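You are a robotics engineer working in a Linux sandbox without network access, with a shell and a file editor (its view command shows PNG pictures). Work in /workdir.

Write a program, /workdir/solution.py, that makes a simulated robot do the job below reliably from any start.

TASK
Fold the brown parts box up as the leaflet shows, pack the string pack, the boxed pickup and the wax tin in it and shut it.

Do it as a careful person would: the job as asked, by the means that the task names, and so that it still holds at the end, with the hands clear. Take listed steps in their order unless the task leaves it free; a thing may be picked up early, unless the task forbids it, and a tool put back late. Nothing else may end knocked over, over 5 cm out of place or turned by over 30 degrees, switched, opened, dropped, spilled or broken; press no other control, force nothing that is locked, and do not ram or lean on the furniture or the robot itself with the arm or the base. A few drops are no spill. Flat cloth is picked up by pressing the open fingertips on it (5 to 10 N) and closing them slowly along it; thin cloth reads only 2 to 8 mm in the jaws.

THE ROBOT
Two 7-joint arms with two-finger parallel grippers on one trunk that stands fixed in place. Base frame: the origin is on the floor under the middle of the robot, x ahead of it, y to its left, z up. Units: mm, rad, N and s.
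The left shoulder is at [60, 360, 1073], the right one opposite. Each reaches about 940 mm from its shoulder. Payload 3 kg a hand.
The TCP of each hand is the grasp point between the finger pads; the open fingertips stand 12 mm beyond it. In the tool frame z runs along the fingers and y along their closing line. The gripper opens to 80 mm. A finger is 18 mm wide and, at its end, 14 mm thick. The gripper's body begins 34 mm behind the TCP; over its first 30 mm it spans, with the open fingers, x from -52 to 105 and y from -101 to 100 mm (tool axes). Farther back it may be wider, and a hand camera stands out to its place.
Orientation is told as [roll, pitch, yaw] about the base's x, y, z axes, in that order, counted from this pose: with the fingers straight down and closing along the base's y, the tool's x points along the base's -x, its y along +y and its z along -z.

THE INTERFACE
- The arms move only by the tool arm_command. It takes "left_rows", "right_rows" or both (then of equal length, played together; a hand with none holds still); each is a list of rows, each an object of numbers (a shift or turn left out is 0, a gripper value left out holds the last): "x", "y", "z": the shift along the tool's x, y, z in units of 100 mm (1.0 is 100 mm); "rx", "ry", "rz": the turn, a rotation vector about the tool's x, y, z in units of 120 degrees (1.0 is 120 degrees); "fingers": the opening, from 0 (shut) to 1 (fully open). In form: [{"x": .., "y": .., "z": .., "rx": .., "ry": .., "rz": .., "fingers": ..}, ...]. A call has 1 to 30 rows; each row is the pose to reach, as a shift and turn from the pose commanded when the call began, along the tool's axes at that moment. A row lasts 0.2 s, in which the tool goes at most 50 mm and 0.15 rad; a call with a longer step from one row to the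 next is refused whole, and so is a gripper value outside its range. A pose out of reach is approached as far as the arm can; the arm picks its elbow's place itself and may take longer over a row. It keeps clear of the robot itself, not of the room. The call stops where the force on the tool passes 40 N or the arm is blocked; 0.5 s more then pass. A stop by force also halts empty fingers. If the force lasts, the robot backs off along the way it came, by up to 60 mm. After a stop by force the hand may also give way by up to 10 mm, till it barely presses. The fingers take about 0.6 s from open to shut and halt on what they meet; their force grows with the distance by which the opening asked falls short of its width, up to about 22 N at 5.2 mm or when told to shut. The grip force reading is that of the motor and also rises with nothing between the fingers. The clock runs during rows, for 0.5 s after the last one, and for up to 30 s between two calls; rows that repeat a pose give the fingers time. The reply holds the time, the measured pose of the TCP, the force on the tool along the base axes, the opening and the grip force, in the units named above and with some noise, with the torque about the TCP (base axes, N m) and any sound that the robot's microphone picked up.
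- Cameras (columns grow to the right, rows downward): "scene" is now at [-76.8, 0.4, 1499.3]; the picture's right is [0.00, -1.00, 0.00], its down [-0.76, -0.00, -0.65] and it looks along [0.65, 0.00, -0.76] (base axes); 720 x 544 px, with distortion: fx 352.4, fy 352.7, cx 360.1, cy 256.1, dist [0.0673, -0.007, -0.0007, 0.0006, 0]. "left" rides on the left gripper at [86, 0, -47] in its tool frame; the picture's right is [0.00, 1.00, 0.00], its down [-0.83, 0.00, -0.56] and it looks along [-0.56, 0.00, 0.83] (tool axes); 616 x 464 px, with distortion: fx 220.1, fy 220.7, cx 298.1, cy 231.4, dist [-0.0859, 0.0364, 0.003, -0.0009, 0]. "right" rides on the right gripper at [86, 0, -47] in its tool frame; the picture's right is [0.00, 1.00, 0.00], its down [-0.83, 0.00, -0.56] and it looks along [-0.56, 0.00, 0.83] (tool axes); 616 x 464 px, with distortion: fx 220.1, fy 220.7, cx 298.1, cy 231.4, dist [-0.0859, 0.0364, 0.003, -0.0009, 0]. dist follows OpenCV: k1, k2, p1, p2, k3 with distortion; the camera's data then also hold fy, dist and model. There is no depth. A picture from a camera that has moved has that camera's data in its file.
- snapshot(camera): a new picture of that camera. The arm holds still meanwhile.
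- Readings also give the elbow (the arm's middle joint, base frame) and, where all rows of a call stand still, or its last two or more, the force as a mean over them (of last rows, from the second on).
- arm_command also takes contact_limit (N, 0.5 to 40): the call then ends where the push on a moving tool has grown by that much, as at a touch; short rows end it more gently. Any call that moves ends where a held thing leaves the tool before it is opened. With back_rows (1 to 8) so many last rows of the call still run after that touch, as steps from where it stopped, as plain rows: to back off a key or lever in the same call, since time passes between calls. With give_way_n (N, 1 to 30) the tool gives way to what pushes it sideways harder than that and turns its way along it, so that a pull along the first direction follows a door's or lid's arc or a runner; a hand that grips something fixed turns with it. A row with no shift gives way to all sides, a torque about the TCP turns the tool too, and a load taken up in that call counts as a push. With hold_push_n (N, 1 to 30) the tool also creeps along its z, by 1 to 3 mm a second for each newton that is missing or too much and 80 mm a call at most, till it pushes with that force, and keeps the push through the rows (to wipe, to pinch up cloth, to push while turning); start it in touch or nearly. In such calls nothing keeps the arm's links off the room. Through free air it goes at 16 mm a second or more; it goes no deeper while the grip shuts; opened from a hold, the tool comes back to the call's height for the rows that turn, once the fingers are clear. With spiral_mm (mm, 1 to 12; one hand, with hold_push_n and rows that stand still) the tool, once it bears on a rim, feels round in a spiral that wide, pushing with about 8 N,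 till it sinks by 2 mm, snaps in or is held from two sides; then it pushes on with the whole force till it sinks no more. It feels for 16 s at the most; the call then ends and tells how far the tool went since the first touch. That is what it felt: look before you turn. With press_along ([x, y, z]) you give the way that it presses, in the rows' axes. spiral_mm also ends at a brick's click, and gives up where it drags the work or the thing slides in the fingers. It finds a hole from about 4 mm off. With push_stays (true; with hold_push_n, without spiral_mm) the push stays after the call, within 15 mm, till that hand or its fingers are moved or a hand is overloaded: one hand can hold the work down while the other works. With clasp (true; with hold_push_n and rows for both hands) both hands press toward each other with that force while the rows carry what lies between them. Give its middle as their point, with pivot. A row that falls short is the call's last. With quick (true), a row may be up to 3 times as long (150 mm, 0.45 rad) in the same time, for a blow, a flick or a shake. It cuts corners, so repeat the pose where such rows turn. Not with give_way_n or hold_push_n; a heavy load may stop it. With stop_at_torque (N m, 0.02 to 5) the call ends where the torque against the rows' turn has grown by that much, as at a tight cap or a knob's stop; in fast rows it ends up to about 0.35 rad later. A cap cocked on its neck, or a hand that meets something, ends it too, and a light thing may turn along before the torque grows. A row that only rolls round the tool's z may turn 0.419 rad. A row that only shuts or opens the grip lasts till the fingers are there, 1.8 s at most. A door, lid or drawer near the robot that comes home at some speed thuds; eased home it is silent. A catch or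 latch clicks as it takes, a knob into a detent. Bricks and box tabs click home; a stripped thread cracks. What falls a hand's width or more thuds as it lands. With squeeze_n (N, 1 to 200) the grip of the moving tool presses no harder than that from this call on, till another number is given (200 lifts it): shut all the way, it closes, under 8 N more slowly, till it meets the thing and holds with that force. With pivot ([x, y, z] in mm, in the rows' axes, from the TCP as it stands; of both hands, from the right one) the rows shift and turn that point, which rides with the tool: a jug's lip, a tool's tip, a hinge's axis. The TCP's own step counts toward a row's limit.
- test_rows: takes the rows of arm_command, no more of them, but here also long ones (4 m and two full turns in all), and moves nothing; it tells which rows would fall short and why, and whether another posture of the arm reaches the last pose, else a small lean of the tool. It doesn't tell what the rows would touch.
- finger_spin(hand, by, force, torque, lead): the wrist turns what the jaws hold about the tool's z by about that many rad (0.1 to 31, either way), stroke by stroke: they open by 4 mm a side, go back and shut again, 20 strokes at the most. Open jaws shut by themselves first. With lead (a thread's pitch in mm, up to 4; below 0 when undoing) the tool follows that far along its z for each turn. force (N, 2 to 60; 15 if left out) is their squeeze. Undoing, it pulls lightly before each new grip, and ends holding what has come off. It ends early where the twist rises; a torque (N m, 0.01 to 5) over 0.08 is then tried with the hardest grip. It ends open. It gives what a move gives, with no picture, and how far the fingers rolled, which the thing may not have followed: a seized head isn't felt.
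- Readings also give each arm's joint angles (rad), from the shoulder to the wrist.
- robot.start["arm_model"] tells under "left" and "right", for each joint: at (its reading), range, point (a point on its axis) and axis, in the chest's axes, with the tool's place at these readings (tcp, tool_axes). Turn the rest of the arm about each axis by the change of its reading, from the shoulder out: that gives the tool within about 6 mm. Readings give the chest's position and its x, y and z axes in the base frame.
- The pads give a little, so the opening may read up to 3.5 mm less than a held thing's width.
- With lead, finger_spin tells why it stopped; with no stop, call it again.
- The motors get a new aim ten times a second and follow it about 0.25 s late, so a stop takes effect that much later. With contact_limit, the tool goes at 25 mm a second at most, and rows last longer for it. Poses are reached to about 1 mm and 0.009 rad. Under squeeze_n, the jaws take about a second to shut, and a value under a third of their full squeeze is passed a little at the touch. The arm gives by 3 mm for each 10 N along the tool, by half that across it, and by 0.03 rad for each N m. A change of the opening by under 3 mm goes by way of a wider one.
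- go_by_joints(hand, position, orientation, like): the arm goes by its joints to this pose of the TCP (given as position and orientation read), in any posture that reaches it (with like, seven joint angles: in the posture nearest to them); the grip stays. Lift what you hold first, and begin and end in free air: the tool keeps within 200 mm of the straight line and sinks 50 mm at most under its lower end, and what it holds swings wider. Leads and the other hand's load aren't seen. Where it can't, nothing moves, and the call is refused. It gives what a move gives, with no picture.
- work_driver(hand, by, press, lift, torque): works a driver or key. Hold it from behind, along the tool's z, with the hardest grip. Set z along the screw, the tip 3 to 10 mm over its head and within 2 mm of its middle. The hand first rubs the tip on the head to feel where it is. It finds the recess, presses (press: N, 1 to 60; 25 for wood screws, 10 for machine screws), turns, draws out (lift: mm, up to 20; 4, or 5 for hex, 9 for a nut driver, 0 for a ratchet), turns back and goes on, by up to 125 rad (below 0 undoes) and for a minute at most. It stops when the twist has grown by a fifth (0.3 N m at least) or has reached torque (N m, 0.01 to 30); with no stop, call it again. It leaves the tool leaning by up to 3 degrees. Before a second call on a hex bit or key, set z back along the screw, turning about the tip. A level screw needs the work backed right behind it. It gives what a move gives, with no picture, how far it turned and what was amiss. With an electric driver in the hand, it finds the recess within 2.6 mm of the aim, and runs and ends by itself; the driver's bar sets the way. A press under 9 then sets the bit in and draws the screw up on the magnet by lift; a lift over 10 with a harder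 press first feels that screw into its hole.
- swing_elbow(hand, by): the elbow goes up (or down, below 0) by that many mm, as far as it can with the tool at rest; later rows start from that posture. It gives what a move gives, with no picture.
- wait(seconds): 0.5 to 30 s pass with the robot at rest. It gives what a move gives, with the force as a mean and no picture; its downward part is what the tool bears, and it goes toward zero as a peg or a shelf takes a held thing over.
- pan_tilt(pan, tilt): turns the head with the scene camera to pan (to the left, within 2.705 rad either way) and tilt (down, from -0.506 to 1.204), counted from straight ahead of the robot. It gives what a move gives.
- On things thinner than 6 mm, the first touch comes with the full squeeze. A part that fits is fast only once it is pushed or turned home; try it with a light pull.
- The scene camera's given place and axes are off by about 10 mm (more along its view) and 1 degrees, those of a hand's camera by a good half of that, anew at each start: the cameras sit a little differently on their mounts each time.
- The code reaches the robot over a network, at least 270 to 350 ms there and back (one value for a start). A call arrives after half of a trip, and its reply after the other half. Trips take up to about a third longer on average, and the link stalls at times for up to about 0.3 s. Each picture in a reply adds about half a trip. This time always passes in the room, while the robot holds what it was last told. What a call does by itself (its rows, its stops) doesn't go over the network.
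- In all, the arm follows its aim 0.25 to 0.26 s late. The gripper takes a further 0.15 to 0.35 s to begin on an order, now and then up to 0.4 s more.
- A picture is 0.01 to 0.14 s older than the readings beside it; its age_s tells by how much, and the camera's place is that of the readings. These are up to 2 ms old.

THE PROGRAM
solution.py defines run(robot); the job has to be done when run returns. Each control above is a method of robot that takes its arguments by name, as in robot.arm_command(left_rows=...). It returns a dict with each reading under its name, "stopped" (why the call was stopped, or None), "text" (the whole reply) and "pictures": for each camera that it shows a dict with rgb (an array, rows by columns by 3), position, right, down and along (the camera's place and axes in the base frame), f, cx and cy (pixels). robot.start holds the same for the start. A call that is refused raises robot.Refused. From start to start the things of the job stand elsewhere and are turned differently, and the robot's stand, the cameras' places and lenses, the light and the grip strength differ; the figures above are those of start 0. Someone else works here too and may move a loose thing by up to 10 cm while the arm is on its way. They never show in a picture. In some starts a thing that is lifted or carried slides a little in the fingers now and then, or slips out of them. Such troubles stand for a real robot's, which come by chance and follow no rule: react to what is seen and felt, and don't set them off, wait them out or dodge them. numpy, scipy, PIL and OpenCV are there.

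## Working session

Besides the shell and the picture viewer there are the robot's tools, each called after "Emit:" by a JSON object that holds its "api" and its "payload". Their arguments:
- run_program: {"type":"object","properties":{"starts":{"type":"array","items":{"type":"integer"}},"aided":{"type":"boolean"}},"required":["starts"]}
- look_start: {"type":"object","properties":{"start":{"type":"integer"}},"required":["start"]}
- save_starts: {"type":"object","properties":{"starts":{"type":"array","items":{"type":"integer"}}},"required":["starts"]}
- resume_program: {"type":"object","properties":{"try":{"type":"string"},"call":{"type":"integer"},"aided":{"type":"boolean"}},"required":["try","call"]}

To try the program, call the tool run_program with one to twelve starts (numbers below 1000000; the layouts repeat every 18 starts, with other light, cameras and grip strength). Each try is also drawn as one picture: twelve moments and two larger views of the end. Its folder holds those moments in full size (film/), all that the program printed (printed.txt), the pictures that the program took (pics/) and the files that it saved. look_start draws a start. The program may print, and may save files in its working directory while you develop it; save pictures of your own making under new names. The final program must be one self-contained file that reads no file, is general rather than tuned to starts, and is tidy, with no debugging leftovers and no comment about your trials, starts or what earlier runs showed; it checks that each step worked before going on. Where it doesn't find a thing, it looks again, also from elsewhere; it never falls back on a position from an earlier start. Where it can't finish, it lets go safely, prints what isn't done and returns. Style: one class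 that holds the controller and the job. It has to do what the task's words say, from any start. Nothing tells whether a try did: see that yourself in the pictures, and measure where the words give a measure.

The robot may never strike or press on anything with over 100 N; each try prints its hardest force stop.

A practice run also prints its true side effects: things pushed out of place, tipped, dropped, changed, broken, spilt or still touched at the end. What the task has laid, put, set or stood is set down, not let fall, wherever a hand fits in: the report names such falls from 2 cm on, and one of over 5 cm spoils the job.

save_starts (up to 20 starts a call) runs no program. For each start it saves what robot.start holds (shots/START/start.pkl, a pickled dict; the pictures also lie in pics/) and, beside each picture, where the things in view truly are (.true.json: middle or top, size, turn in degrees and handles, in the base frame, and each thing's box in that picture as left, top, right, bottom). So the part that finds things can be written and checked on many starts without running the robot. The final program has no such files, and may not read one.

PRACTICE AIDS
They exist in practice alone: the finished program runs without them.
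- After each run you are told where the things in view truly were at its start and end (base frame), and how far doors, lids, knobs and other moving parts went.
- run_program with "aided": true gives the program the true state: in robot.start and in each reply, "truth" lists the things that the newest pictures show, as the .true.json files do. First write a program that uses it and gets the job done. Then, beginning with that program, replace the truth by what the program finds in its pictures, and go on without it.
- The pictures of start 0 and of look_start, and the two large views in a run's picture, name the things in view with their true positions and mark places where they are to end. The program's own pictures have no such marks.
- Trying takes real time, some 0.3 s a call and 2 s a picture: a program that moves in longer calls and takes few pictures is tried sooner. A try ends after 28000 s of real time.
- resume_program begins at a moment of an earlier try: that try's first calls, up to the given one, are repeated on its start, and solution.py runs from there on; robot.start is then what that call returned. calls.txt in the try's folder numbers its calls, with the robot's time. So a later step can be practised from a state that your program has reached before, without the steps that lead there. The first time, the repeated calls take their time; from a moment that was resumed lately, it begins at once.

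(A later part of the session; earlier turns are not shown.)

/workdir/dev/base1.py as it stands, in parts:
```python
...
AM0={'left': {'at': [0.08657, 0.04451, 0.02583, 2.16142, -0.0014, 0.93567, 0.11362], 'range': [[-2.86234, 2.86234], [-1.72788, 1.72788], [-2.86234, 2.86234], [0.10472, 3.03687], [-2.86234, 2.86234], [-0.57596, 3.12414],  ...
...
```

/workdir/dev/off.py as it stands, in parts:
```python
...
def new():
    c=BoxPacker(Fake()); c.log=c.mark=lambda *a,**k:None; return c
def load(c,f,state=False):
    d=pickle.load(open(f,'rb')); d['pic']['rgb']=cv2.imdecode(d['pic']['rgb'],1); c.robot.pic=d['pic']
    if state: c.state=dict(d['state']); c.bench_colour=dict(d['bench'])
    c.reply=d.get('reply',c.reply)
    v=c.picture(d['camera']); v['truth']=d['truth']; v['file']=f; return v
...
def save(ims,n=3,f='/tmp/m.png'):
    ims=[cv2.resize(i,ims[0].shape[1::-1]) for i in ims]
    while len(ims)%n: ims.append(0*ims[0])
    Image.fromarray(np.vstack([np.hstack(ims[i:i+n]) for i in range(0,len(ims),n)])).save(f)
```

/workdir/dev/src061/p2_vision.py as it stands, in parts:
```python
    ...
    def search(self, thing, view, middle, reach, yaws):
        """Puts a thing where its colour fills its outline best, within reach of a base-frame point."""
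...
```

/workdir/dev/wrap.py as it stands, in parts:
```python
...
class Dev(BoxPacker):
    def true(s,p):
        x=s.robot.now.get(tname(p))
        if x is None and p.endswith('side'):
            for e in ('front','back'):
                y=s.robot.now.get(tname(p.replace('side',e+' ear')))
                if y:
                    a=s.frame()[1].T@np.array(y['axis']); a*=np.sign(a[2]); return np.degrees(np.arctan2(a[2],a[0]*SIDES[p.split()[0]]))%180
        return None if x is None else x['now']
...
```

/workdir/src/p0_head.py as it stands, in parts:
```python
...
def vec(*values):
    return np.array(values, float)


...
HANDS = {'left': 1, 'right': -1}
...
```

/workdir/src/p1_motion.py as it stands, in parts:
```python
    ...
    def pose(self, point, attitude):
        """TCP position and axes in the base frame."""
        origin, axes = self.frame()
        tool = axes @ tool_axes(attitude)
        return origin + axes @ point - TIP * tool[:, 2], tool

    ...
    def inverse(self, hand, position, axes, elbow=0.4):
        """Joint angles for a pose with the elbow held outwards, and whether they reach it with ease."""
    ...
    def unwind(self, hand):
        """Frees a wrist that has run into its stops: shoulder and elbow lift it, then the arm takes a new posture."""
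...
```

View /workdir/runs/062_start1004/film.png

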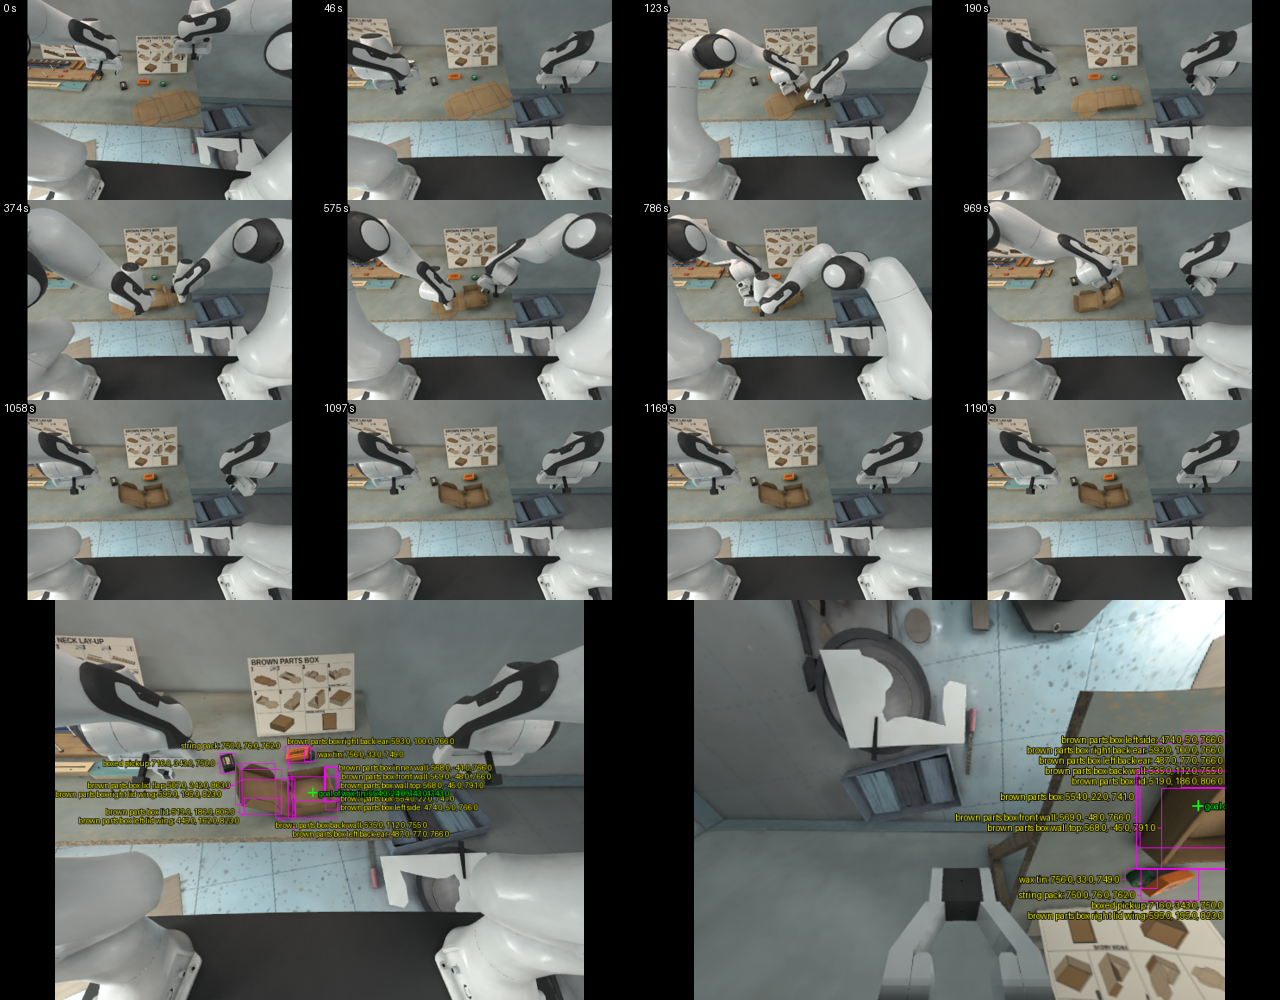

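View /workdir/runs/062_start1006/film.png

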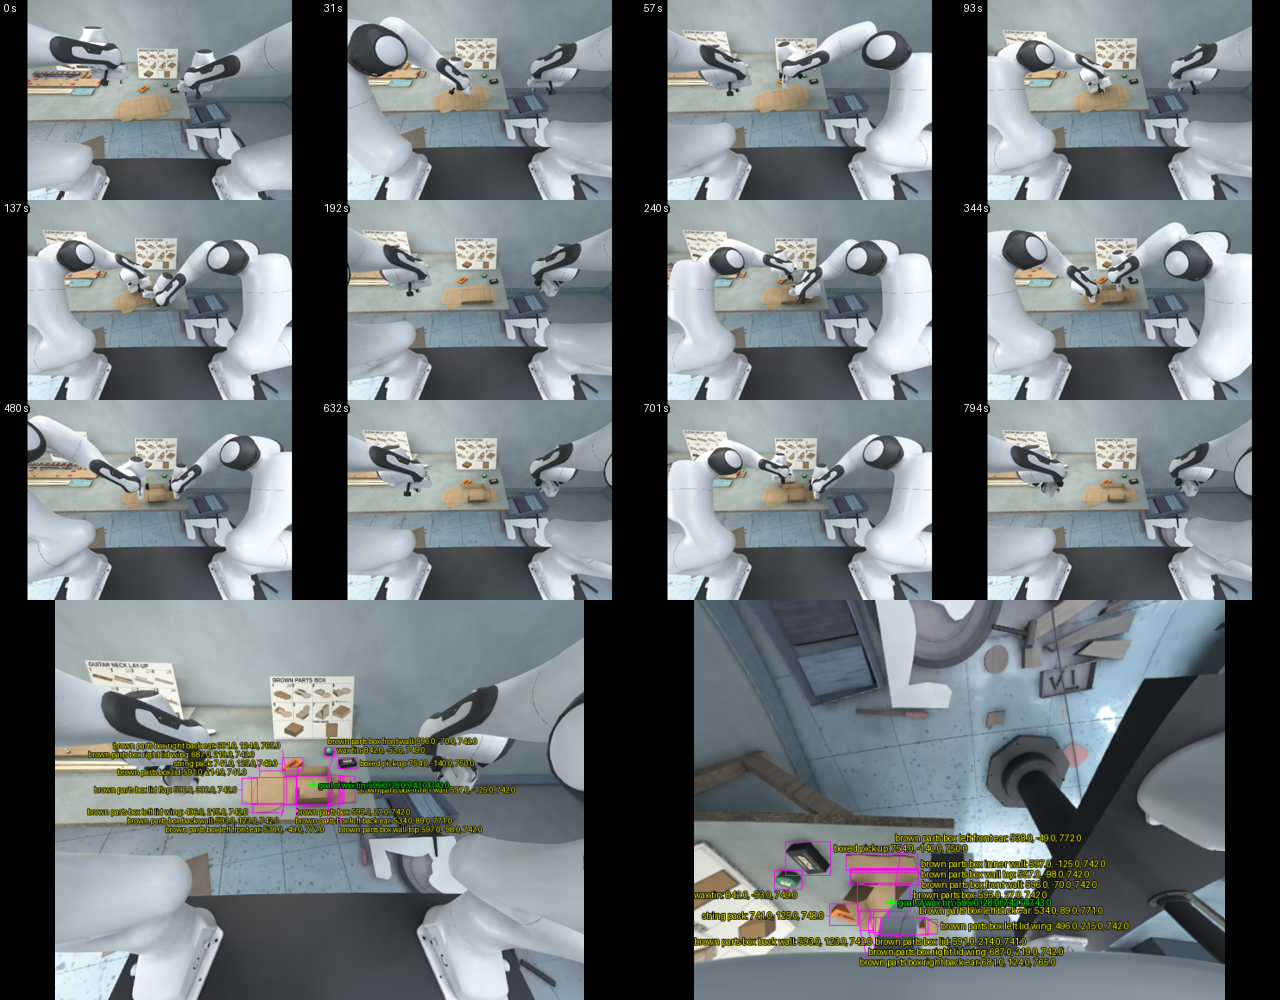

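```bash
cd /workdir; cat dev/off.py | head -50; cat > /tmp/a.py <<'E'
from off import *
import off
exec([l for l in open('/workdir/dev/base1.py') if l.startswith('AM0=')][0])
for h in AM0: print(h,np.round(AM0[h]['range'],2).tolist()); print(AM0[h]['at']); print(np.round(AM0[h]['point']).tolist(), AM0[h]['tcp'])
import json,glob
for s in range(18):
    f=f'/workdir/shots/{s}/pics/000_scene.true.json'
    try: T=json.load(open(f))
    except Exception as e: print(s,e); continue
    T=T if isinstance(T,list) else T.get('things',T)
    print(s,[(x['name'][:6],[round(c) for c in x['centre'][:2]],x.get('yaw')) for x in T if x['name'] in('brown parts box','string pack','boxed pickup','wax tin')])
E
dev/py /tmp/a.py
```

```text
import glob,pickle,sys,os
from PIL import Image
W='/workdir/'
exec(''.join(open(f).read() for f in sorted(glob.glob(W+'src/p*.py'))))
np.set_printoptions(precision=1,suppress=True,linewidth=200)
class Fake:
    start=pickle.load(open(W+'shots/0/start.pkl','rb'))
    def snapshot(s,camera): return {'pictures':{camera:s.pic}}
def new():
    c=BoxPacker(Fake()); c.log=c.mark=lambda *a,**k:None; return c
def load(c,f,state=False):
    d=pickle.load(open(f,'rb')); d['pic']['rgb']=cv2.imdecode(d['pic']['rgb'],1); c.robot.pic=d['pic']
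    if state: c.state=dict(d['state']); c.bench_colour=dict(d['bench'])
    c.reply=d.get('reply',c.reply)
    v=c.picture(d['camera']); v['truth']=d['truth']; v['file']=f; return v
def draw(c,v,thing='box',z=2,edges=True):
    im=cv2.resize(v['rgb'],None,fx=z,fy=z,interpolation=cv2.INTER_CUBIC)
    P=lambda p:((c.pixels(v,p)+.5)*z-.5)
    for s in c.solids(thing,c.state):
        r=s[1::2]; pts=np.concatenate([np.linspace(a,b,6) for a,b in zip(r,np.roll(r,-1,0))])
        cv2.polylines(im,[(P(pts)*16).astype(np.int32)],True,(0,255,255),1,cv2.LINE_AA,4)
    if edges:
        m=c.edges(thing,v,4); eye,ax=c.camera(v,c.state)
        for p in P(eye+m['rays']@ax.T): cv2.circle(im,tuple((p*16).astype(int)),16,(255,0,0),-1,cv2.LINE_AA,4)
    return im
def save(ims,n=3,f='/tmp/m.png'):
    ims=[cv2.resize(i,ims[0].shape[1::-1]) for i in ims]
    while len(ims)%n: ims.append(0*ims[0])
    Image.fromarray(np.vstack([np.hstack(ims[i:i+n]) for i in range(0,len(ims),n)])).save(f)
left [[-2.86, 2.86], [-1.73, 1.73], [-2.86, 2.86], [0.1, 3.04], [-2.86, 2.86], [-0.58, 3.12], [-3.65, 2.08]]
[0.08657, 0.04451, 0.02583, 2.16142, -0.0014, 0.93567, 0.11362]
[[60.0, 360.0, 0.0], [60.0, 360.0, 0.0], [74.0, 359.0, 316.0], [156.0, 350.0, 312.0], [512.0, 309.0, 151.0], [512.0, 309.0, 151.0], [599.0, 299.0, 44.0]] [599.1, 299.3, -56.4]
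right [[-2.86, 2.86], [-1.73, 1.73], [-2.86, 2.86], [0.1, 3.04], [-2.86, 2.86], [-0.58, 3.12], [-3.65, 2.08]]
[0.0761, -0.09983, 0.07802, 2.38901, 0.0103, 0.85224, 0.14643]
[[60.0, -360.0, 0.0], [60.0, -360.0, 0.0], [29.0, -362.0, 314.0], [110.0, -350.0, 323.0], [449.0, -299.0, 132.0], [449.0, -299.0, 132.0], [536.0, -286.0, 25.0]] [536.3, -285.8, -75.1]
0 [('brown ', [541, -18], -22.0), ('string', [767, 162], 90.0), ('boxed ', [743, -154], 36.0), ('wax ti', [755, 13], 170.0)]
1 [('brown ', [636, 81], 18.0), ('string', [791, 226], 87.0), ('boxed ', [859, 36], 156.0), ('wax ti', [734, -168], -171.0)]
2 [('brown ', [503, -6], 36.0), ('string', [687, 217], 100.0), ('boxed ', [724, 99], -169.0), ('wax ti', [724, -10], 163.0)]
3 [('brown ', [488, -1], -3.0), ('string', [741, 136], 98.0), ('boxed ', [748, 3], 65.0), ('wax ti', [707, -123], -172.0)]
4 [('brown ', [473, -51], -14.0), ('string', [712, 135], 108.0), ('boxed ', [727, -18], -118.0), ('wax ti', [648, -260], -150.0)]
5 [('brown ', [510, 81], 21.0), ('string', [689, 238], 123.0), ('boxed ', [717, 80], -74.0), ('wax ti', [605, -153], -4.0)]
6 [('brown ', [476, -234], 1.0), ('string', [661, 96], -91.0), ('boxed ', [728, -88], -92.0), ('wax ti', [722, -277], 73.0)]
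7 [('brown ', [432, 134], 16.0), ('string', [568, -157], -14.0), ('boxed ', [619, 281], 109.0), ('wax ti', [601, -40], -105.0)]
8 [('brown ', [594, -37], 31.0), ('string', [744, 372], -164.0), ('boxed ', [761, 181], -155.0), ('wax ti', [788, 8], 168.0)]
9 [('brown ', [648, -5], -6.0), ('string', [860, 61], -9.0), ('boxed ', [864, -65], -66.0), ('wax ti', [746, -253], -30.0)]
10 [('brown ', [611, -101], -13.0), ('string', [829, 139], 106.0), ('boxed ', [834, 6], 26.0), ('wax ti', [800, -181], 155.0)]
11 [('brown ', [457, -107], -11.0), ('string', [637, 174], 104.0), ('boxed ', [709, -37], 154.0), ('wax ti', [678, -210], -90.0)]
12 [('brown ', [538, 61], 18.0), ('string', [739, 272], -172.0), ('boxed ', [784, 135], -157.0), ('wax ti', [765, -78], -171.0)]
13 [('brown ', [543, 172], 26.0), ('string', [714, 337], -127.0), ('boxed ', [763, 147], 163.0), ('wax ti', [766, -9], 51.0)]
14 [('brown ', [563, -55], 21.0), ('string', [769, 192], -88.0), ('boxed ', [716, 343], 22.0), ('wax ti', [756, 33], 110.0)]
15 [('brown ', [607, 101], 3.0), ('string', [823, 221], 82.0), ('boxed ', [820, 54], 53.0), ('wax ti', [784, -44], -38.0)]
16 [('brown ', [569, 88], 12.0), ('string', [779, 165], 140.0), ('boxed ', [754, -140], -78.0), ('wax ti', [842, -53], 150.0)]
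17 [('brown ', [482, 0], 13.0), ('string', [689, 166], -60.0), ('boxed ', [734, 19], -88.0), ('wax ti', [728, -135], -3.0)]
```

```bash
cd /workdir; cat > /tmp/a.py <<'E'
from off import *
np.set_printoptions(precision=2)
c=new()
for (x,y,yaw) in ((457,-107,-11),(476,-234,1),(473,-51,-14),(541,-18,-22),(430,-200,-15)):
    c.state.update({('box','x'):x,('box','y'):y,('box','yaw'):yaw})
    print(x,y,yaw)
    for p,a in (((-140,48,3),(0,0,-12)),((-140,48,110),(0,0,-12)),((-142,-22,4),(0,0,-18)),((-63,-24,25),(0,-10,-20)),((-121,-35,70),(0,0,-18)),((-81,-35,120),(0,0,-18))):
        print('  ',p,a,*[c.inverse('right',*c.pose(vec(*p),a),e)[0][[0,1,3,4,5]] for e in (0,0.4,-0.4)])
E
dev/py /tmp/a.py; python3 -c "
from PIL import Image
a=[Image.open('/workdir/runs/062_start1001/film/'+f) for f in ('09_123s.png','10_139s.png')]
print(a[0].size)
m=Image.new('RGB',(a[0].width*2,a[0].height)); [m.paste(x,(i*x.width,0)) for i,x in enumerate(a)]; m.save('/tmp/m.png')"
```

```text
457 -107 -11
   (-140, 48, 3) (0, 0, -12) [1.06 0.45 2.49 1.53 0.07] [ 0.52  0.46  2.67  0.48 -0.16] [1.47 0.48 2.49 1.62 0.23]
   (-140, 48, 110) (0, 0, -12) [0.94 0.04 2.75 0.5  0.19] [0.52 0.04 2.76 0.45 0.18] [1.35 0.04 2.75 0.56 0.19]
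   (-142, -22, 4) (0, 0, -18) [0.91 0.37 2.59 2.16 0.17] [0.42 0.43 2.5  2.47 0.02] [1.35 0.39 2.63 2.07 0.3 ]
   (-63, -24, 25) (0, -10, -20) [0.73 0.37 2.47 2.43 0.1 ] [0.12 0.45 2.38 3.21 0.01] [1.19 0.39 2.53 2.24 0.22]
   (-121, -35, 70) (0, 0, -18) [0.88 0.1  2.77 1.59 0.15] [0.47 0.11 2.76 1.57 0.11] [1.28 0.11 2.77 1.6  0.19]
   (-81, -35, 120) (0, 0, -18) [ 0.72 -0.07  2.83  0.96  0.23] [ 0.33 -0.07  2.82  1.02  0.25] [ 1.11 -0.08  2.83  0.9   0.21]
476 -234 1
   (-140, 48, 3) (0, 0, -12) [0.72 0.33 2.71 1.73 0.16] [0.29 0.36 2.69 1.75 0.03] [1.14 0.35 2.72 1.74 0.29]
   (-140, 48, 110) (0, 0, -12) [ 0.6  -0.19  2.99  0.66  0.29] [ 0.24 -0.2   2.97  0.83  0.34] [ 0.93 -0.22  3.01  0.41  0.25]
   (-142, -22, 4) (0, 0, -18) [0.43 0.27 2.79 1.74 0.29] [0.   0.3  2.78 1.73 0.18] [0.85 0.29 2.8  1.75 0.4 ]
   (-63, -24, 25) (0, -10, -20) [0.34 0.27 2.66 1.84 0.28] [-0.08  0.3   2.65  1.85  0.18] [0.76 0.29 2.68 1.84 0.38]
   (-121, -35, 70) (0, 0, -18) [ 0.33 -0.03  2.93  1.14  0.33] [-0.07 -0.03  2.92  1.15  0.34] [ 0.72 -0.03  2.93  1.12  0.32]
   (-81, -35, 120) (0, 0, -18) [ 0.22 -0.16  2.88  0.74  0.46] [-0.16 -0.17  2.87  0.84  0.51] [ 0.6  -0.17  2.89  0.62  0.42]
473 -51 -14
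   (-140, 48, 3) (0, 0, -12) [1.07 0.51 2.4  1.08 0.06] [ 0.31  0.59  2.39 -1.16  0.09] [1.49 0.57 2.36 1.39 0.25]
   (-140, 48, 110) (0, 0, -12) [0.96 0.16 2.57 0.35 0.22] [0.51 0.18 2.58 0.08 0.2 ] [1.39 0.18 2.55 0.57 0.26]
   (-142, -22, 4) (0, 0, -18) [1.01 0.45 2.44 2.03 0.11] [ 0.5   0.54  2.29  2.6  -0.09] [1.44 0.47 2.49 1.95 0.27]
   (-63, -24, 25) (0, -10, -20) [0.84 0.46 2.3  2.43 0.01] [ 0.34  0.49  2.68  0.28 -0.4 ] [1.29 0.48 2.39 2.14 0.17]
   (-121, -35, 70) (0, 0, -18) [0.97 0.2  2.63 1.47 0.11] [0.56 0.21 2.65 1.39 0.03] [1.37 0.22 2.63 1.52 0.19]
   (-81, -35, 120) (0, 0, -18) [0.81 0.04 2.7  0.89 0.2 ] [0.41 0.05 2.7  0.85 0.18] [1.22 0.05 2.69 0.93 0.21]
541 -18 -22
   (-140, 48, 3) (0, 0, -12) [0.92 0.62 2.2  0.44 0.13] [ 0.35  0.7   2.16 -0.8   0.2 ] [1.36 0.69 2.12 1.07 0.31]
   (-140, 48, 110) (0, 0, -12) [0.88 0.34 2.28 0.2  0.32] [ 0.44  0.38  2.28 -0.21  0.32] [1.3  0.38 2.26 0.56 0.38]
   (-142, -22, 4) (0, 0, -18) [0.98 0.55 2.28 1.55 0.06] [ 0.5   0.58  2.44  0.64 -0.17] [1.38 0.6  2.28 1.66 0.26]
   (-63, -24, 25) (0, -10, -20) [ 0.88  0.58  2.16  1.81 -0.06] [ 0.11  0.62  2.21 -1.77  0.11] [1.27 0.61 2.21 1.78 0.13]
   (-121, -35, 70) (0, 0, -18) [0.9  0.33 2.46 1.06 0.1 ] [ 0.4   0.35  2.55  0.38 -0.02] [1.31 0.37 2.42 1.28 0.22]
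   (-81, -35, 120) (0, 0, -18) [0.76 0.21 2.48 0.67 0.21] [0.32 0.22 2.51 0.38 0.16] [1.18 0.23 2.45 0.88 0.27]
430 -200 -15
   (-140, 48, 3) (0, 0, -12) [0.96 0.38 2.61 2.04 0.08] [ 0.44  0.45  2.48  2.48 -0.09] [1.4  0.4  2.65 1.94 0.22]
   (-140, 48, 110) (0, 0, -12) [ 0.87 -0.14  2.97  0.65  0.15] [ 0.51 -0.14  2.95  0.83  0.18] [ 1.2  -0.16  3.    0.37  0.11]
   (-142, -22, 4) (0, 0, -18) [0.74 0.28 2.76 2.36 0.24] [0.24 0.33 2.71 2.56 0.14] [1.21 0.3  2.8  2.26 0.33]
   (-63, -24, 25) (0, -10, -20) [0.54 0.26 2.67 2.52 0.2 ] [0.05 0.3  2.62 2.76 0.12] [1.   0.27 2.7  2.39 0.27]
   (-121, -35, 70) (0, 0, -18) [ 0.74 -0.03  2.94  1.77  0.17] [ 0.35 -0.04  2.94  1.76  0.18] [ 1.14 -0.03  2.94  1.77  0.16]
   (-81, -35, 120) (0, 0, -18) [ 0.56 -0.26  3.03  0.99  0.25] [ 0.19 -0.27  3.    1.15  0.34] [ 0.89 -0.29  3.06  0.72  0.18]
(640, 400)
```

View /tmp/m.png

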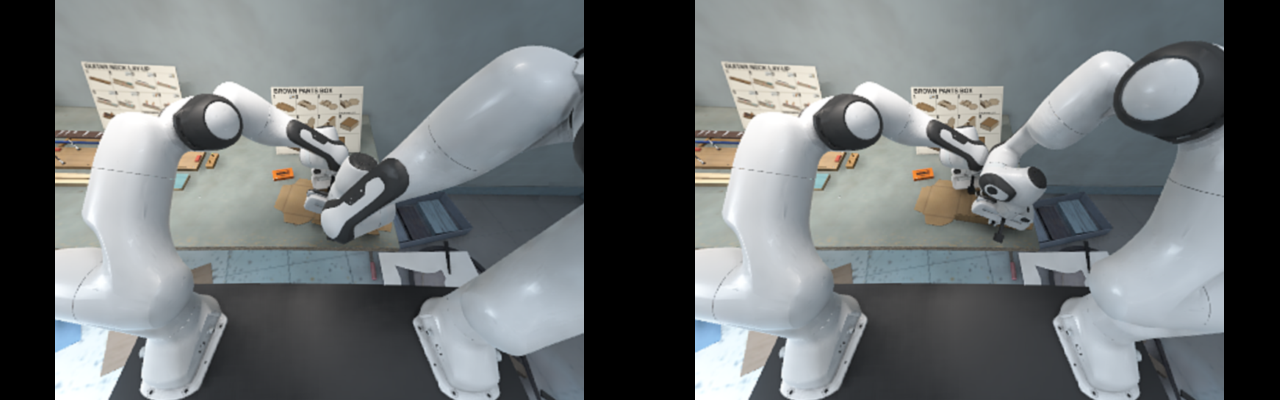

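```bash
cd /workdir; cat > /tmp/a.py <<'E'
from off import *
np.set_printoptions(precision=2)
c=new()
L=[(541,-18,-22),(636,81,18),(503,-6,36),(473,-51,-14),(476,-234,1),(432,134,16),(648,-5,-6),(611,-101,-13),(457,-107,-11),(543,172,26)]
P=(((-140,48,3),(0,0,-12)),((-140,48,110),(0,0,-12)),((-142,-22,4),(0,0,-18)),((-63,-24,25),(0,-10,-20)),((-121,-35,70),(0,0,-18)),((-81,-35,120),(0,0,-18)))
for (x,y,yaw) in L:
    c.state.update({('box','x'):x,('box','y'):y,('box','yaw'):yaw})
    o=f'{x} {y} {yaw}: '
    for e in (0.4,0.8,1.1,1.4):
        R=[c.inverse('right',*c.pose(vec(*p),a),e) for p,a in P]; J=np.array([r[0] for r in R])
        o+=f'| e{e} j1 {J[:,0].min():.1f} j2 {J[:,1].min():.1f} j5 {J[:,4].min():.1f}..{J[:,4].max():.1f} j6 {J[:,5].min():.2f} ok{sum(r[1] for r in R)} '
    print(o)
import re
for d in sorted(glob.glob(W+'runs/061_*')):
    marks=[(int(a),b) for a,b in re.findall(r'^#(\d+) == (\S+)',open(d+'/log.txt').read(),re.M)]
    out={}
    for f in sorted(glob.glob(d+'/v*.pkl')):
        n=int(f[-7:-4]); r=pickle.load(open(f,'rb'))['reply']; st=next((b for a,b in marks if a>=n),'end')
        for h in HANDS:
            j=r[h+'_joint angles']
            if j[5]<0.12 or abs(j[4])>1.5: out[st[-9:]+h[0].upper()]=f'{j[2]:.1f},{j[4]:.1f},{j[5]:.2f}'
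    print(d[-2:],out)
E
dev/py /tmp/a.py
```

```text
541 -18 -22: | e0.4 j1 0.1 j2 0.2 j5 -1.8..0.6 j6 -0.17 ok5 | e0.8 j1 -0.3 j2 0.3 j5 -1.8..-0.3 j6 0.15 ok2 | e1.1 j1 -0.6 j2 0.6 j5 -1.9..-1.0 j6 0.33 ok2 | e1.4 j1 -1.0 j2 1.2 j5 -2.5..-1.5 j6 0.89 ok1 
636 81 18: | e0.4 j1 0.2 j2 0.5 j5 -0.2..0.2 j6 0.22 ok6 | e0.8 j1 -0.2 j2 0.7 j5 -0.9..-0.3 j6 0.38 ok6 | e1.1 j1 -0.5 j2 0.9 j5 -1.4..-0.8 j6 0.67 ok6 | e1.4 j1 -0.7 j2 1.4 j5 -1.8..-1.2 j6 1.08 ok3 
503 -6 36: | e0.4 j1 0.1 j2 0.1 j5 0.3..0.8 j6 0.14 ok6 | e0.8 j1 -0.5 j2 0.1 j5 -1.1..0.3 j6 0.19 ok6 | e1.1 j1 -0.9 j2 0.2 j5 -1.5..0.1 j6 0.41 ok6 | e1.4 j1 -1.2 j2 -6.0 j5 -2.5..6.6 j6 0.78 ok2 
473 -51 -14: | e0.4 j1 0.3 j2 0.0 j5 -1.2..2.6 j6 -0.40 ok4 | e0.8 j1 -0.4 j2 0.1 j5 -2.1..1.1 j6 -0.07 ok3 | e1.1 j1 -0.7 j2 0.1 j5 -2.0..0.7 j6 -0.20 ok2 | e1.4 j1 -1.1 j2 0.2 j5 -2.6..1.4 j6 -2.08 ok0 
476 -234 1: | e0.4 j1 -0.2 j2 -0.2 j5 0.8..1.8 j6 0.03 ok5 | e0.8 j1 -0.5 j2 -0.2 j5 0.7..2.0 j6 -0.22 ok5 | e1.1 j1 -0.8 j2 -0.3 j5 1.1..1.4 j6 -0.49 ok4 | e1.4 j1 -1.4 j2 -2.4 j5 -0.2..1.4 j6 -1.49 ok2 
432 134 16: | e0.4 j1 0.5 j2 0.3 j5 -0.5..1.1 j6 -0.07 ok6 | e0.8 j1 -0.1 j2 0.3 j5 -1.6..0.1 j6 0.16 ok6 | e1.1 j1 -0.4 j2 0.6 j5 -1.8..-0.7 j6 0.40 ok6 | e1.4 j1 -0.7 j2 1.3 j5 -2.4..-1.4 j6 0.93 ok2 
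648 -5 -6: | e0.4 j1 0.1 j2 0.4 j5 -0.6..0.3 j6 0.04 ok6 | e0.8 j1 -0.3 j2 0.6 j5 -1.4..-0.3 j6 0.31 ok6 | e1.1 j1 -0.6 j2 0.8 j5 -1.7..-0.9 j6 0.59 ok6 | e1.4 j1 -0.8 j2 1.3 j5 -2.0..-1.4 j6 1.01 ok3 
611 -101 -13: | e0.4 j1 0.0 j2 0.2 j5 -0.5..1.0 j6 -0.16 ok6 | e0.8 j1 -0.6 j2 0.3 j5 -1.6..0.1 j6 0.14 ok6 | e1.1 j1 -0.9 j2 0.6 j5 -1.8..-0.7 j6 0.37 ok6 | e1.4 j1 -1.2 j2 1.2 j5 -2.2..1.6 j6 -0.99 ok2 
457 -107 -11: | e0.4 j1 0.1 j2 -0.1 j5 0.4..3.2 j6 -0.16 ok5 | e0.8 j1 -0.5 j2 -0.1 j5 -2.3..1.5 j6 -0.43 ok4 | e1.1 j1 -1.0 j2 -0.1 j5 -2.1..1.5 j6 -0.63 ok3 | e1.4 j1 -0.9 j2 -0.3 j5 -3.4..1.3 j6 -2.03 ok1 
543 172 26: | e0.4 j1 0.4 j2 0.5 j5 -0.2..0.2 j6 0.19 ok6 | e0.8 j1 -0.1 j2 0.6 j5 -1.0..-0.3 j6 0.36 ok6 | e1.1 j1 -0.3 j2 0.9 j5 -1.4..-0.8 j6 0.67 ok6 | e1.4 j1 -0.5 j2 1.4 j5 -1.8..-1.3 j6 1.09 ok3 
42 {'_far_sideR': '0.5,0.4,0.02', 'ront_earsL': '0.2,-0.2,0.07', 'ront_wallL': '0.3,0.0,0.05', 'shutL': '0.3,1.5,0.46'}
43 {'_far_sideR': '0.5,0.7,-0.05', 'ront_earsL': '0.2,-0.1,0.03', 'back_earsR': '0.3,-0.4,0.11', 'ront_wallL': '0.4,0.2,0.03'}
44 {}
45 {}
46 {}
47 {'_far_sideR': '0.4,0.6,0.04', 'ront_earsL': '0.2,-0.0,0.01', 'ront_wallL': '0.3,0.1,-0.01', 'shutL': '0.3,1.7,0.44'}
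48 {}
49 {}
50 {}
51 {}
52 {}
53 {'_far_sideR': '0.5,0.1,0.10', 'ront_earsL': '0.2,-0.1,0.09', 'ront_wallL': '0.3,-0.1,0.08'}
```

```bash
cd /workdir; cat runs/062_start1007/printed.txt; ls runs/062_start1007/pics/*.png | xargs -n1 basename | tail -42 | tr '\n' ' '; python3 -c "
from PIL import Image
import glob
F=sorted(glob.glob('/workdir/runs/062_start1006/film/*'))[4:10]
a=[Image.open(f).crop((220,110,420,240)).resize((400,260)) for f in F]
m=Image.new('RGB',(1200,520)); [m.paste(x,(i%3*400,i//3*260)) for i,x in enumerate(a)]; m.save('/tmp/m.png')"
```

```text
pack boxed pickup: the boxed pickup is no longer there
pack boxed pickup: the fingers do not get down beside the boxed pickup
pack boxed pickup: the fingers do not get down beside the boxed pickup
The box is folded, packed and shut.
493_left.png 506_left.png 521_left.png 526_scene.png 527_scene.png 528_scene.png 529_scene.png 534_left.png 536_left.png 543_left.png 560_left.png 564_scene.png 569_left.png 571_left.png 578_left.png 582_scene.png 587_right.png 589_right.png 599_left.png 603_scene.png 610_left.png 612_left.png 623_left.png 627_scene.png 632_right.png 634_right.png 646_scene.png 651_right.png 653_right.png 660_right.png 676_right.png 681_scene.png 686_right.png 688_right.png 695_right.png 705_right.png 713_left.png 714_left.png 732_right.png 734_right.png 753_left.png 754_left.png 
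```

View /tmp/m.png

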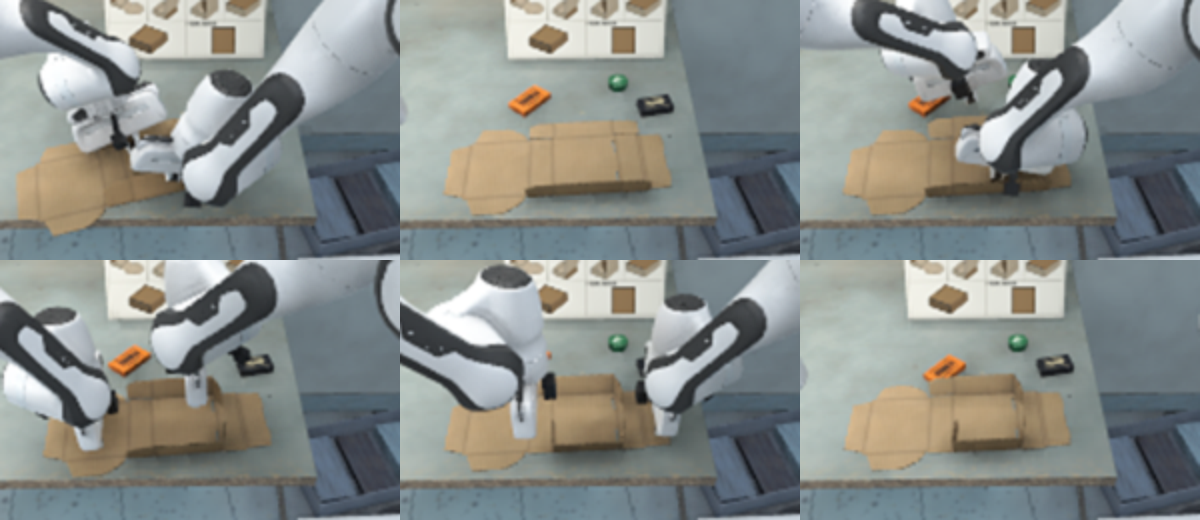

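```bash
cd /workdir; python3 -c "
from PIL import Image
import glob
N='582_scene 587_right 589_right 603_scene 610_left 612_left 627_scene 634_right 646_scene'.split()
a=[Image.open(f'/workdir/runs/062_start1007/pics/{n}.png') for n in N]
a=[(x.crop((240,130,500,325)) if 'scene' in n else x).resize((400,300)) for x,n in zip(a,N)]
m=Image.new('RGB',(1200,900)); [m.paste(x,(i%3*400,i//3*300)) for i,x in enumerate(a)]; m.save('/tmp/m.png')
N='564_scene 569_left 571_left'.split()
a=[Image.open(f'/workdir/runs/062_start1007/pics/{n}.png') for n in N]
a=[(x.crop((240,130,500,325)) if 'scene' in n else x).resize((400,300)) for x,n in zip(a,N)]
m2=Image.new('RGB',(1200,1200)); m2.paste(m,(0,300)); [m2.paste(x,(i*400,0)) for i,x in enumerate(a)]; m2.save('/tmp/m.png')
"
```

```text
(no output)
```

View /tmp/m.png

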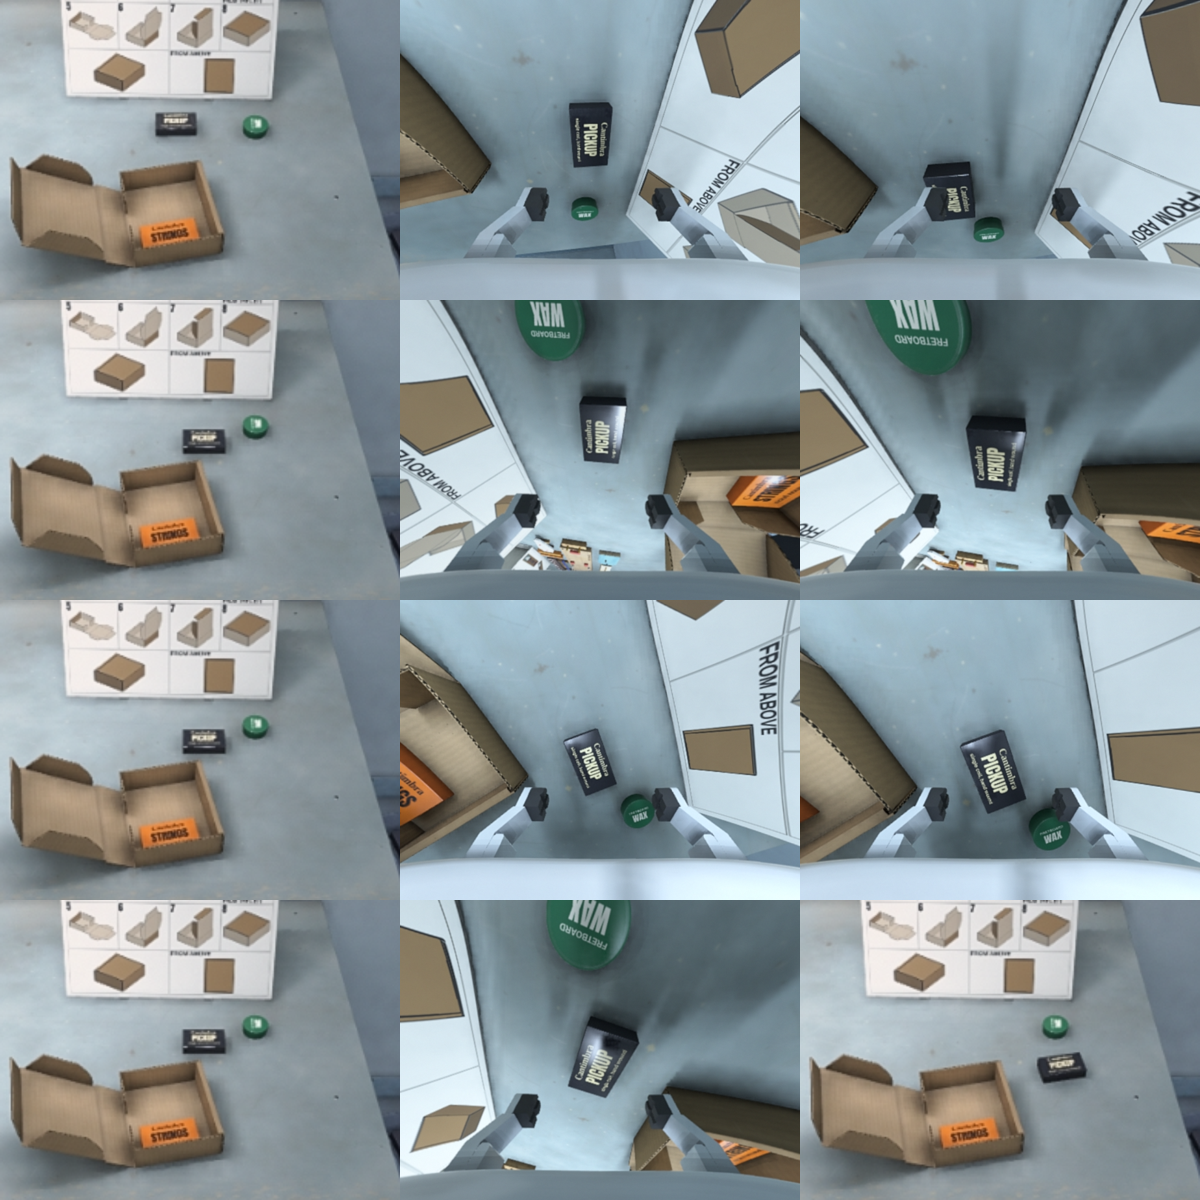

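```bash
cd /workdir
grep -h 'in hand' runs/05[2-9]*/log.txt runs/06*/log.txt | python3 -c "
import sys,re
n=0
for l in sys.stdin:
    n+=1
    s=[float(x) for x in re.search(r'slid \[(.*?)\]',l).group(1).split()]; e=re.search(r'err\[(.*?)\]',l)
    e=[float(x) for x in e.group(1).split()] if e else [0]
    if max(map(abs,s))>3.5 or max(map(abs,e))>3 or re.search(r'tilt(\d\d|9)',l): print(l.strip()[:120])
print(n)"; grep -B2 -A2 'held thing left' runs/05[2-9]*/log.txt runs/06*/log.txt | grep -E -A3 'gripped|nearer' | cut -c1-200 | head -20
```

```text
#521 in hand 0.31 slid [5.6 0.  0. ] true[35 14 71] err[-1.8 2.5 -3.5] y3 tilt10 L[31 13 79] F[1 0 -2] g47 box[1.0 0.8]y
#471 in hand 0.60 slid [-0.  -0.8 -0. ] true[-21 7 72] err[-3.1 0.7 -3.5] y-4 tilt11 L[-20 7 81] F[0 -1 -1] g53 box[-1.1
#583 in hand 0.33 slid [ 2.9 -4.1  0. ] true[28 -19 72] err[-2.7 4.0 4.5] tilt8 L[28 -19 78] F[0 1 -0] g48 box[1.1 0.0]y
#521 in hand 0.24 slid [3.3 0.  0. ] true[29 13 71] err[-2.5 -0.7 -3.3] y-0 tilt11 L[28 12 80] F[0 -0 -1] g46 box[-1.4 -
#512 in hand 0.39 slid [0.  1.1 0. ] true[-21 6 71] err[-1.2 -0.4 4.8] y-0 tilt8 L[-21 5 78] F[0 0 -0] g52 box[-1.9 -1.3
#556 in hand 0.72 slid [ 0.9 -1.3  0. ] true[28 -18 73] err[-1.3 4.0 1.9] R[29 -20 78] F[-1 0 -1] g48 box[1.2 0.6]y-0.6
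#515 in hand 0.37 slid [-0.  -3.3 -0. ] true[-20 5 70] err[-1.8 2.6 -2.5] y-5 tilt11 L[-20 6 81] F[0 -1 -1] g52 box[1.0 
#566 in hand 0.32 slid [ 2.3 -3.3  0. ] true[27 -21 73] err[-3.5 1.5 3.5] tilt8 L[27 -20 78] F[-0 -0 -1] g48 box[-0.2 -1
#505 in hand 0.43 slid [-0.  -0.5 -0. ] true[-20 8 71] err[-0.4 0.9 3.7] y1 tilt8 L[-21 8 78] F[0 -1 0] g52 box[-0.7 1.6
#596 in hand 0.83 slid [3.8 0.  0. ] true[32 12 71] err[-3.0 -1.2 0.4] y-0 R[31 11 77] F[-0 -0 -0] g46 box[-1.6 -1.6]y0.
#631 in hand 0.86 slid [ 0. -0.  0.] true[26 -20 69] err[-3.1 1.7 1.4] tilt1 R[28 -23 75] F[1 0 0] g48 box[-0.5 -1.8]y-0
#606 in hand 0.98 slid [ 1.9 -2.7  0. ] true[24 -21 72] err[-3.1 2.0 2.6] R[25 -21 78] F[0 -0 -1] g48 box[-1.4 -2.4]y-0.
#571 in hand 0.51 slid [ 1.6 -2.3  0. ] true[27 -21 72] err[-2.5 3.7 2.4] R[28 -22 76] F[-0 -0 -1] g48 box[0.3 0.4]y-0.1
#577 in hand 0.50 slid [ 1.9 -2.7  0. ] true[29 -17 74] err[-3.2 3.7 1.7] tilt1 R[30 -19 79] F[-0 1 -1] g48 box[0.3 0.7]
#583 in hand 0.50 slid [ 2.2 -3.1  0. ] true[24 -17 73] err[-3.2 4.1 2.8] tilt1 R[24 -18 77] F[1 -0 -0] g48 box[0.3 0.6]
#580 in hand 0.48 slid [2.5 0.  0. ] true[30 13 73] err[-2.1 0.4 -1.8] y2 tilt10 L[30 13 79] F[-1 0 -2] g46 box[-1.1 -2.
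#606 in hand 0.95 slid [ 1.4 -2.   0. ] true[27 -20 73] err[-2.1 3.4 2.3] R[28 -22 78] F[0 0 -1] g48 box[0.8 1.1]y-0.5
107
runs/052_start16/log.txt-#561 gripped 48.2 [189.2 -15.8  -2.2] R[234 -133 7] F[0 0 -0] g48 box[-0.3 0.5]y-0.1 
runs/052_start16/log.txt-#561 nearer [ 150. -190.    6.] box[-0.3 0.5]y-0.1 
runs/052_start16/log.txt:   !#562 stopped in row 8 (right hand): the held thing left the tool; the commanded pose is now the measured one
runs/052_start16/log.txt-TROUBLE RuntimeError('the wax tin is not between the fingers') ['pack_wax_tin:1233', 'pack:1218', 'fetch:1203', 'bring_nearer:1123', 'carry:1096', 'check_held:1092']
runs/052_start16/log.txt-#563 at L[-91 377 197] F[0 -0 0] g0 R[150 -190 41] F[0 0 -1] g0 box[-0.3 0.5]y-0.1 Ns=89 Fs=89 FFe=90 FBe=90 F=89 T=90 I=89 Lid=-1 Nw=91 Fw=91 Fl=50 
--
runs/052_start2/log.txt-#293 roll (80, 0, -75) R[4 -69 29] F[-1 -6 13] g17 box[-1.0 -4.7]y-0.1 T=34 I=124 
--
runs/056_start29/log.txt-#526 gripped 45.6 [-37.7  -0.6  -0.8] R[224 -112 5] F[-0 -0 1] g46 box[-1.5 -0.5]y-0.1 
runs/056_start29/log.txt:   !#527 stopped in row 9 (right hand): the held thing left the tool; the commanded pose is now the measured one
runs/056_start29/log.txt-TROUBLE RuntimeError('the boxed pickup is not between the fingers') ['pack_boxed_pickup:1230', 'pack:1218', 'fetch:1201', 'put_in:1135', 'carry:1096', 'check_held:1092']
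runs/056_start29/log.txt-#528 at L[62 368 200] F[0 1 -0] g0 R[31 12 78] F[1 -0 0] g0 box[-1.5 -0.5]y-0.1 Ns=89 Fs=89 FFe=90 NBe=91 FBe=90 F=89 T=91 I=88 B=35 Lid=-1 Fw=92 
```

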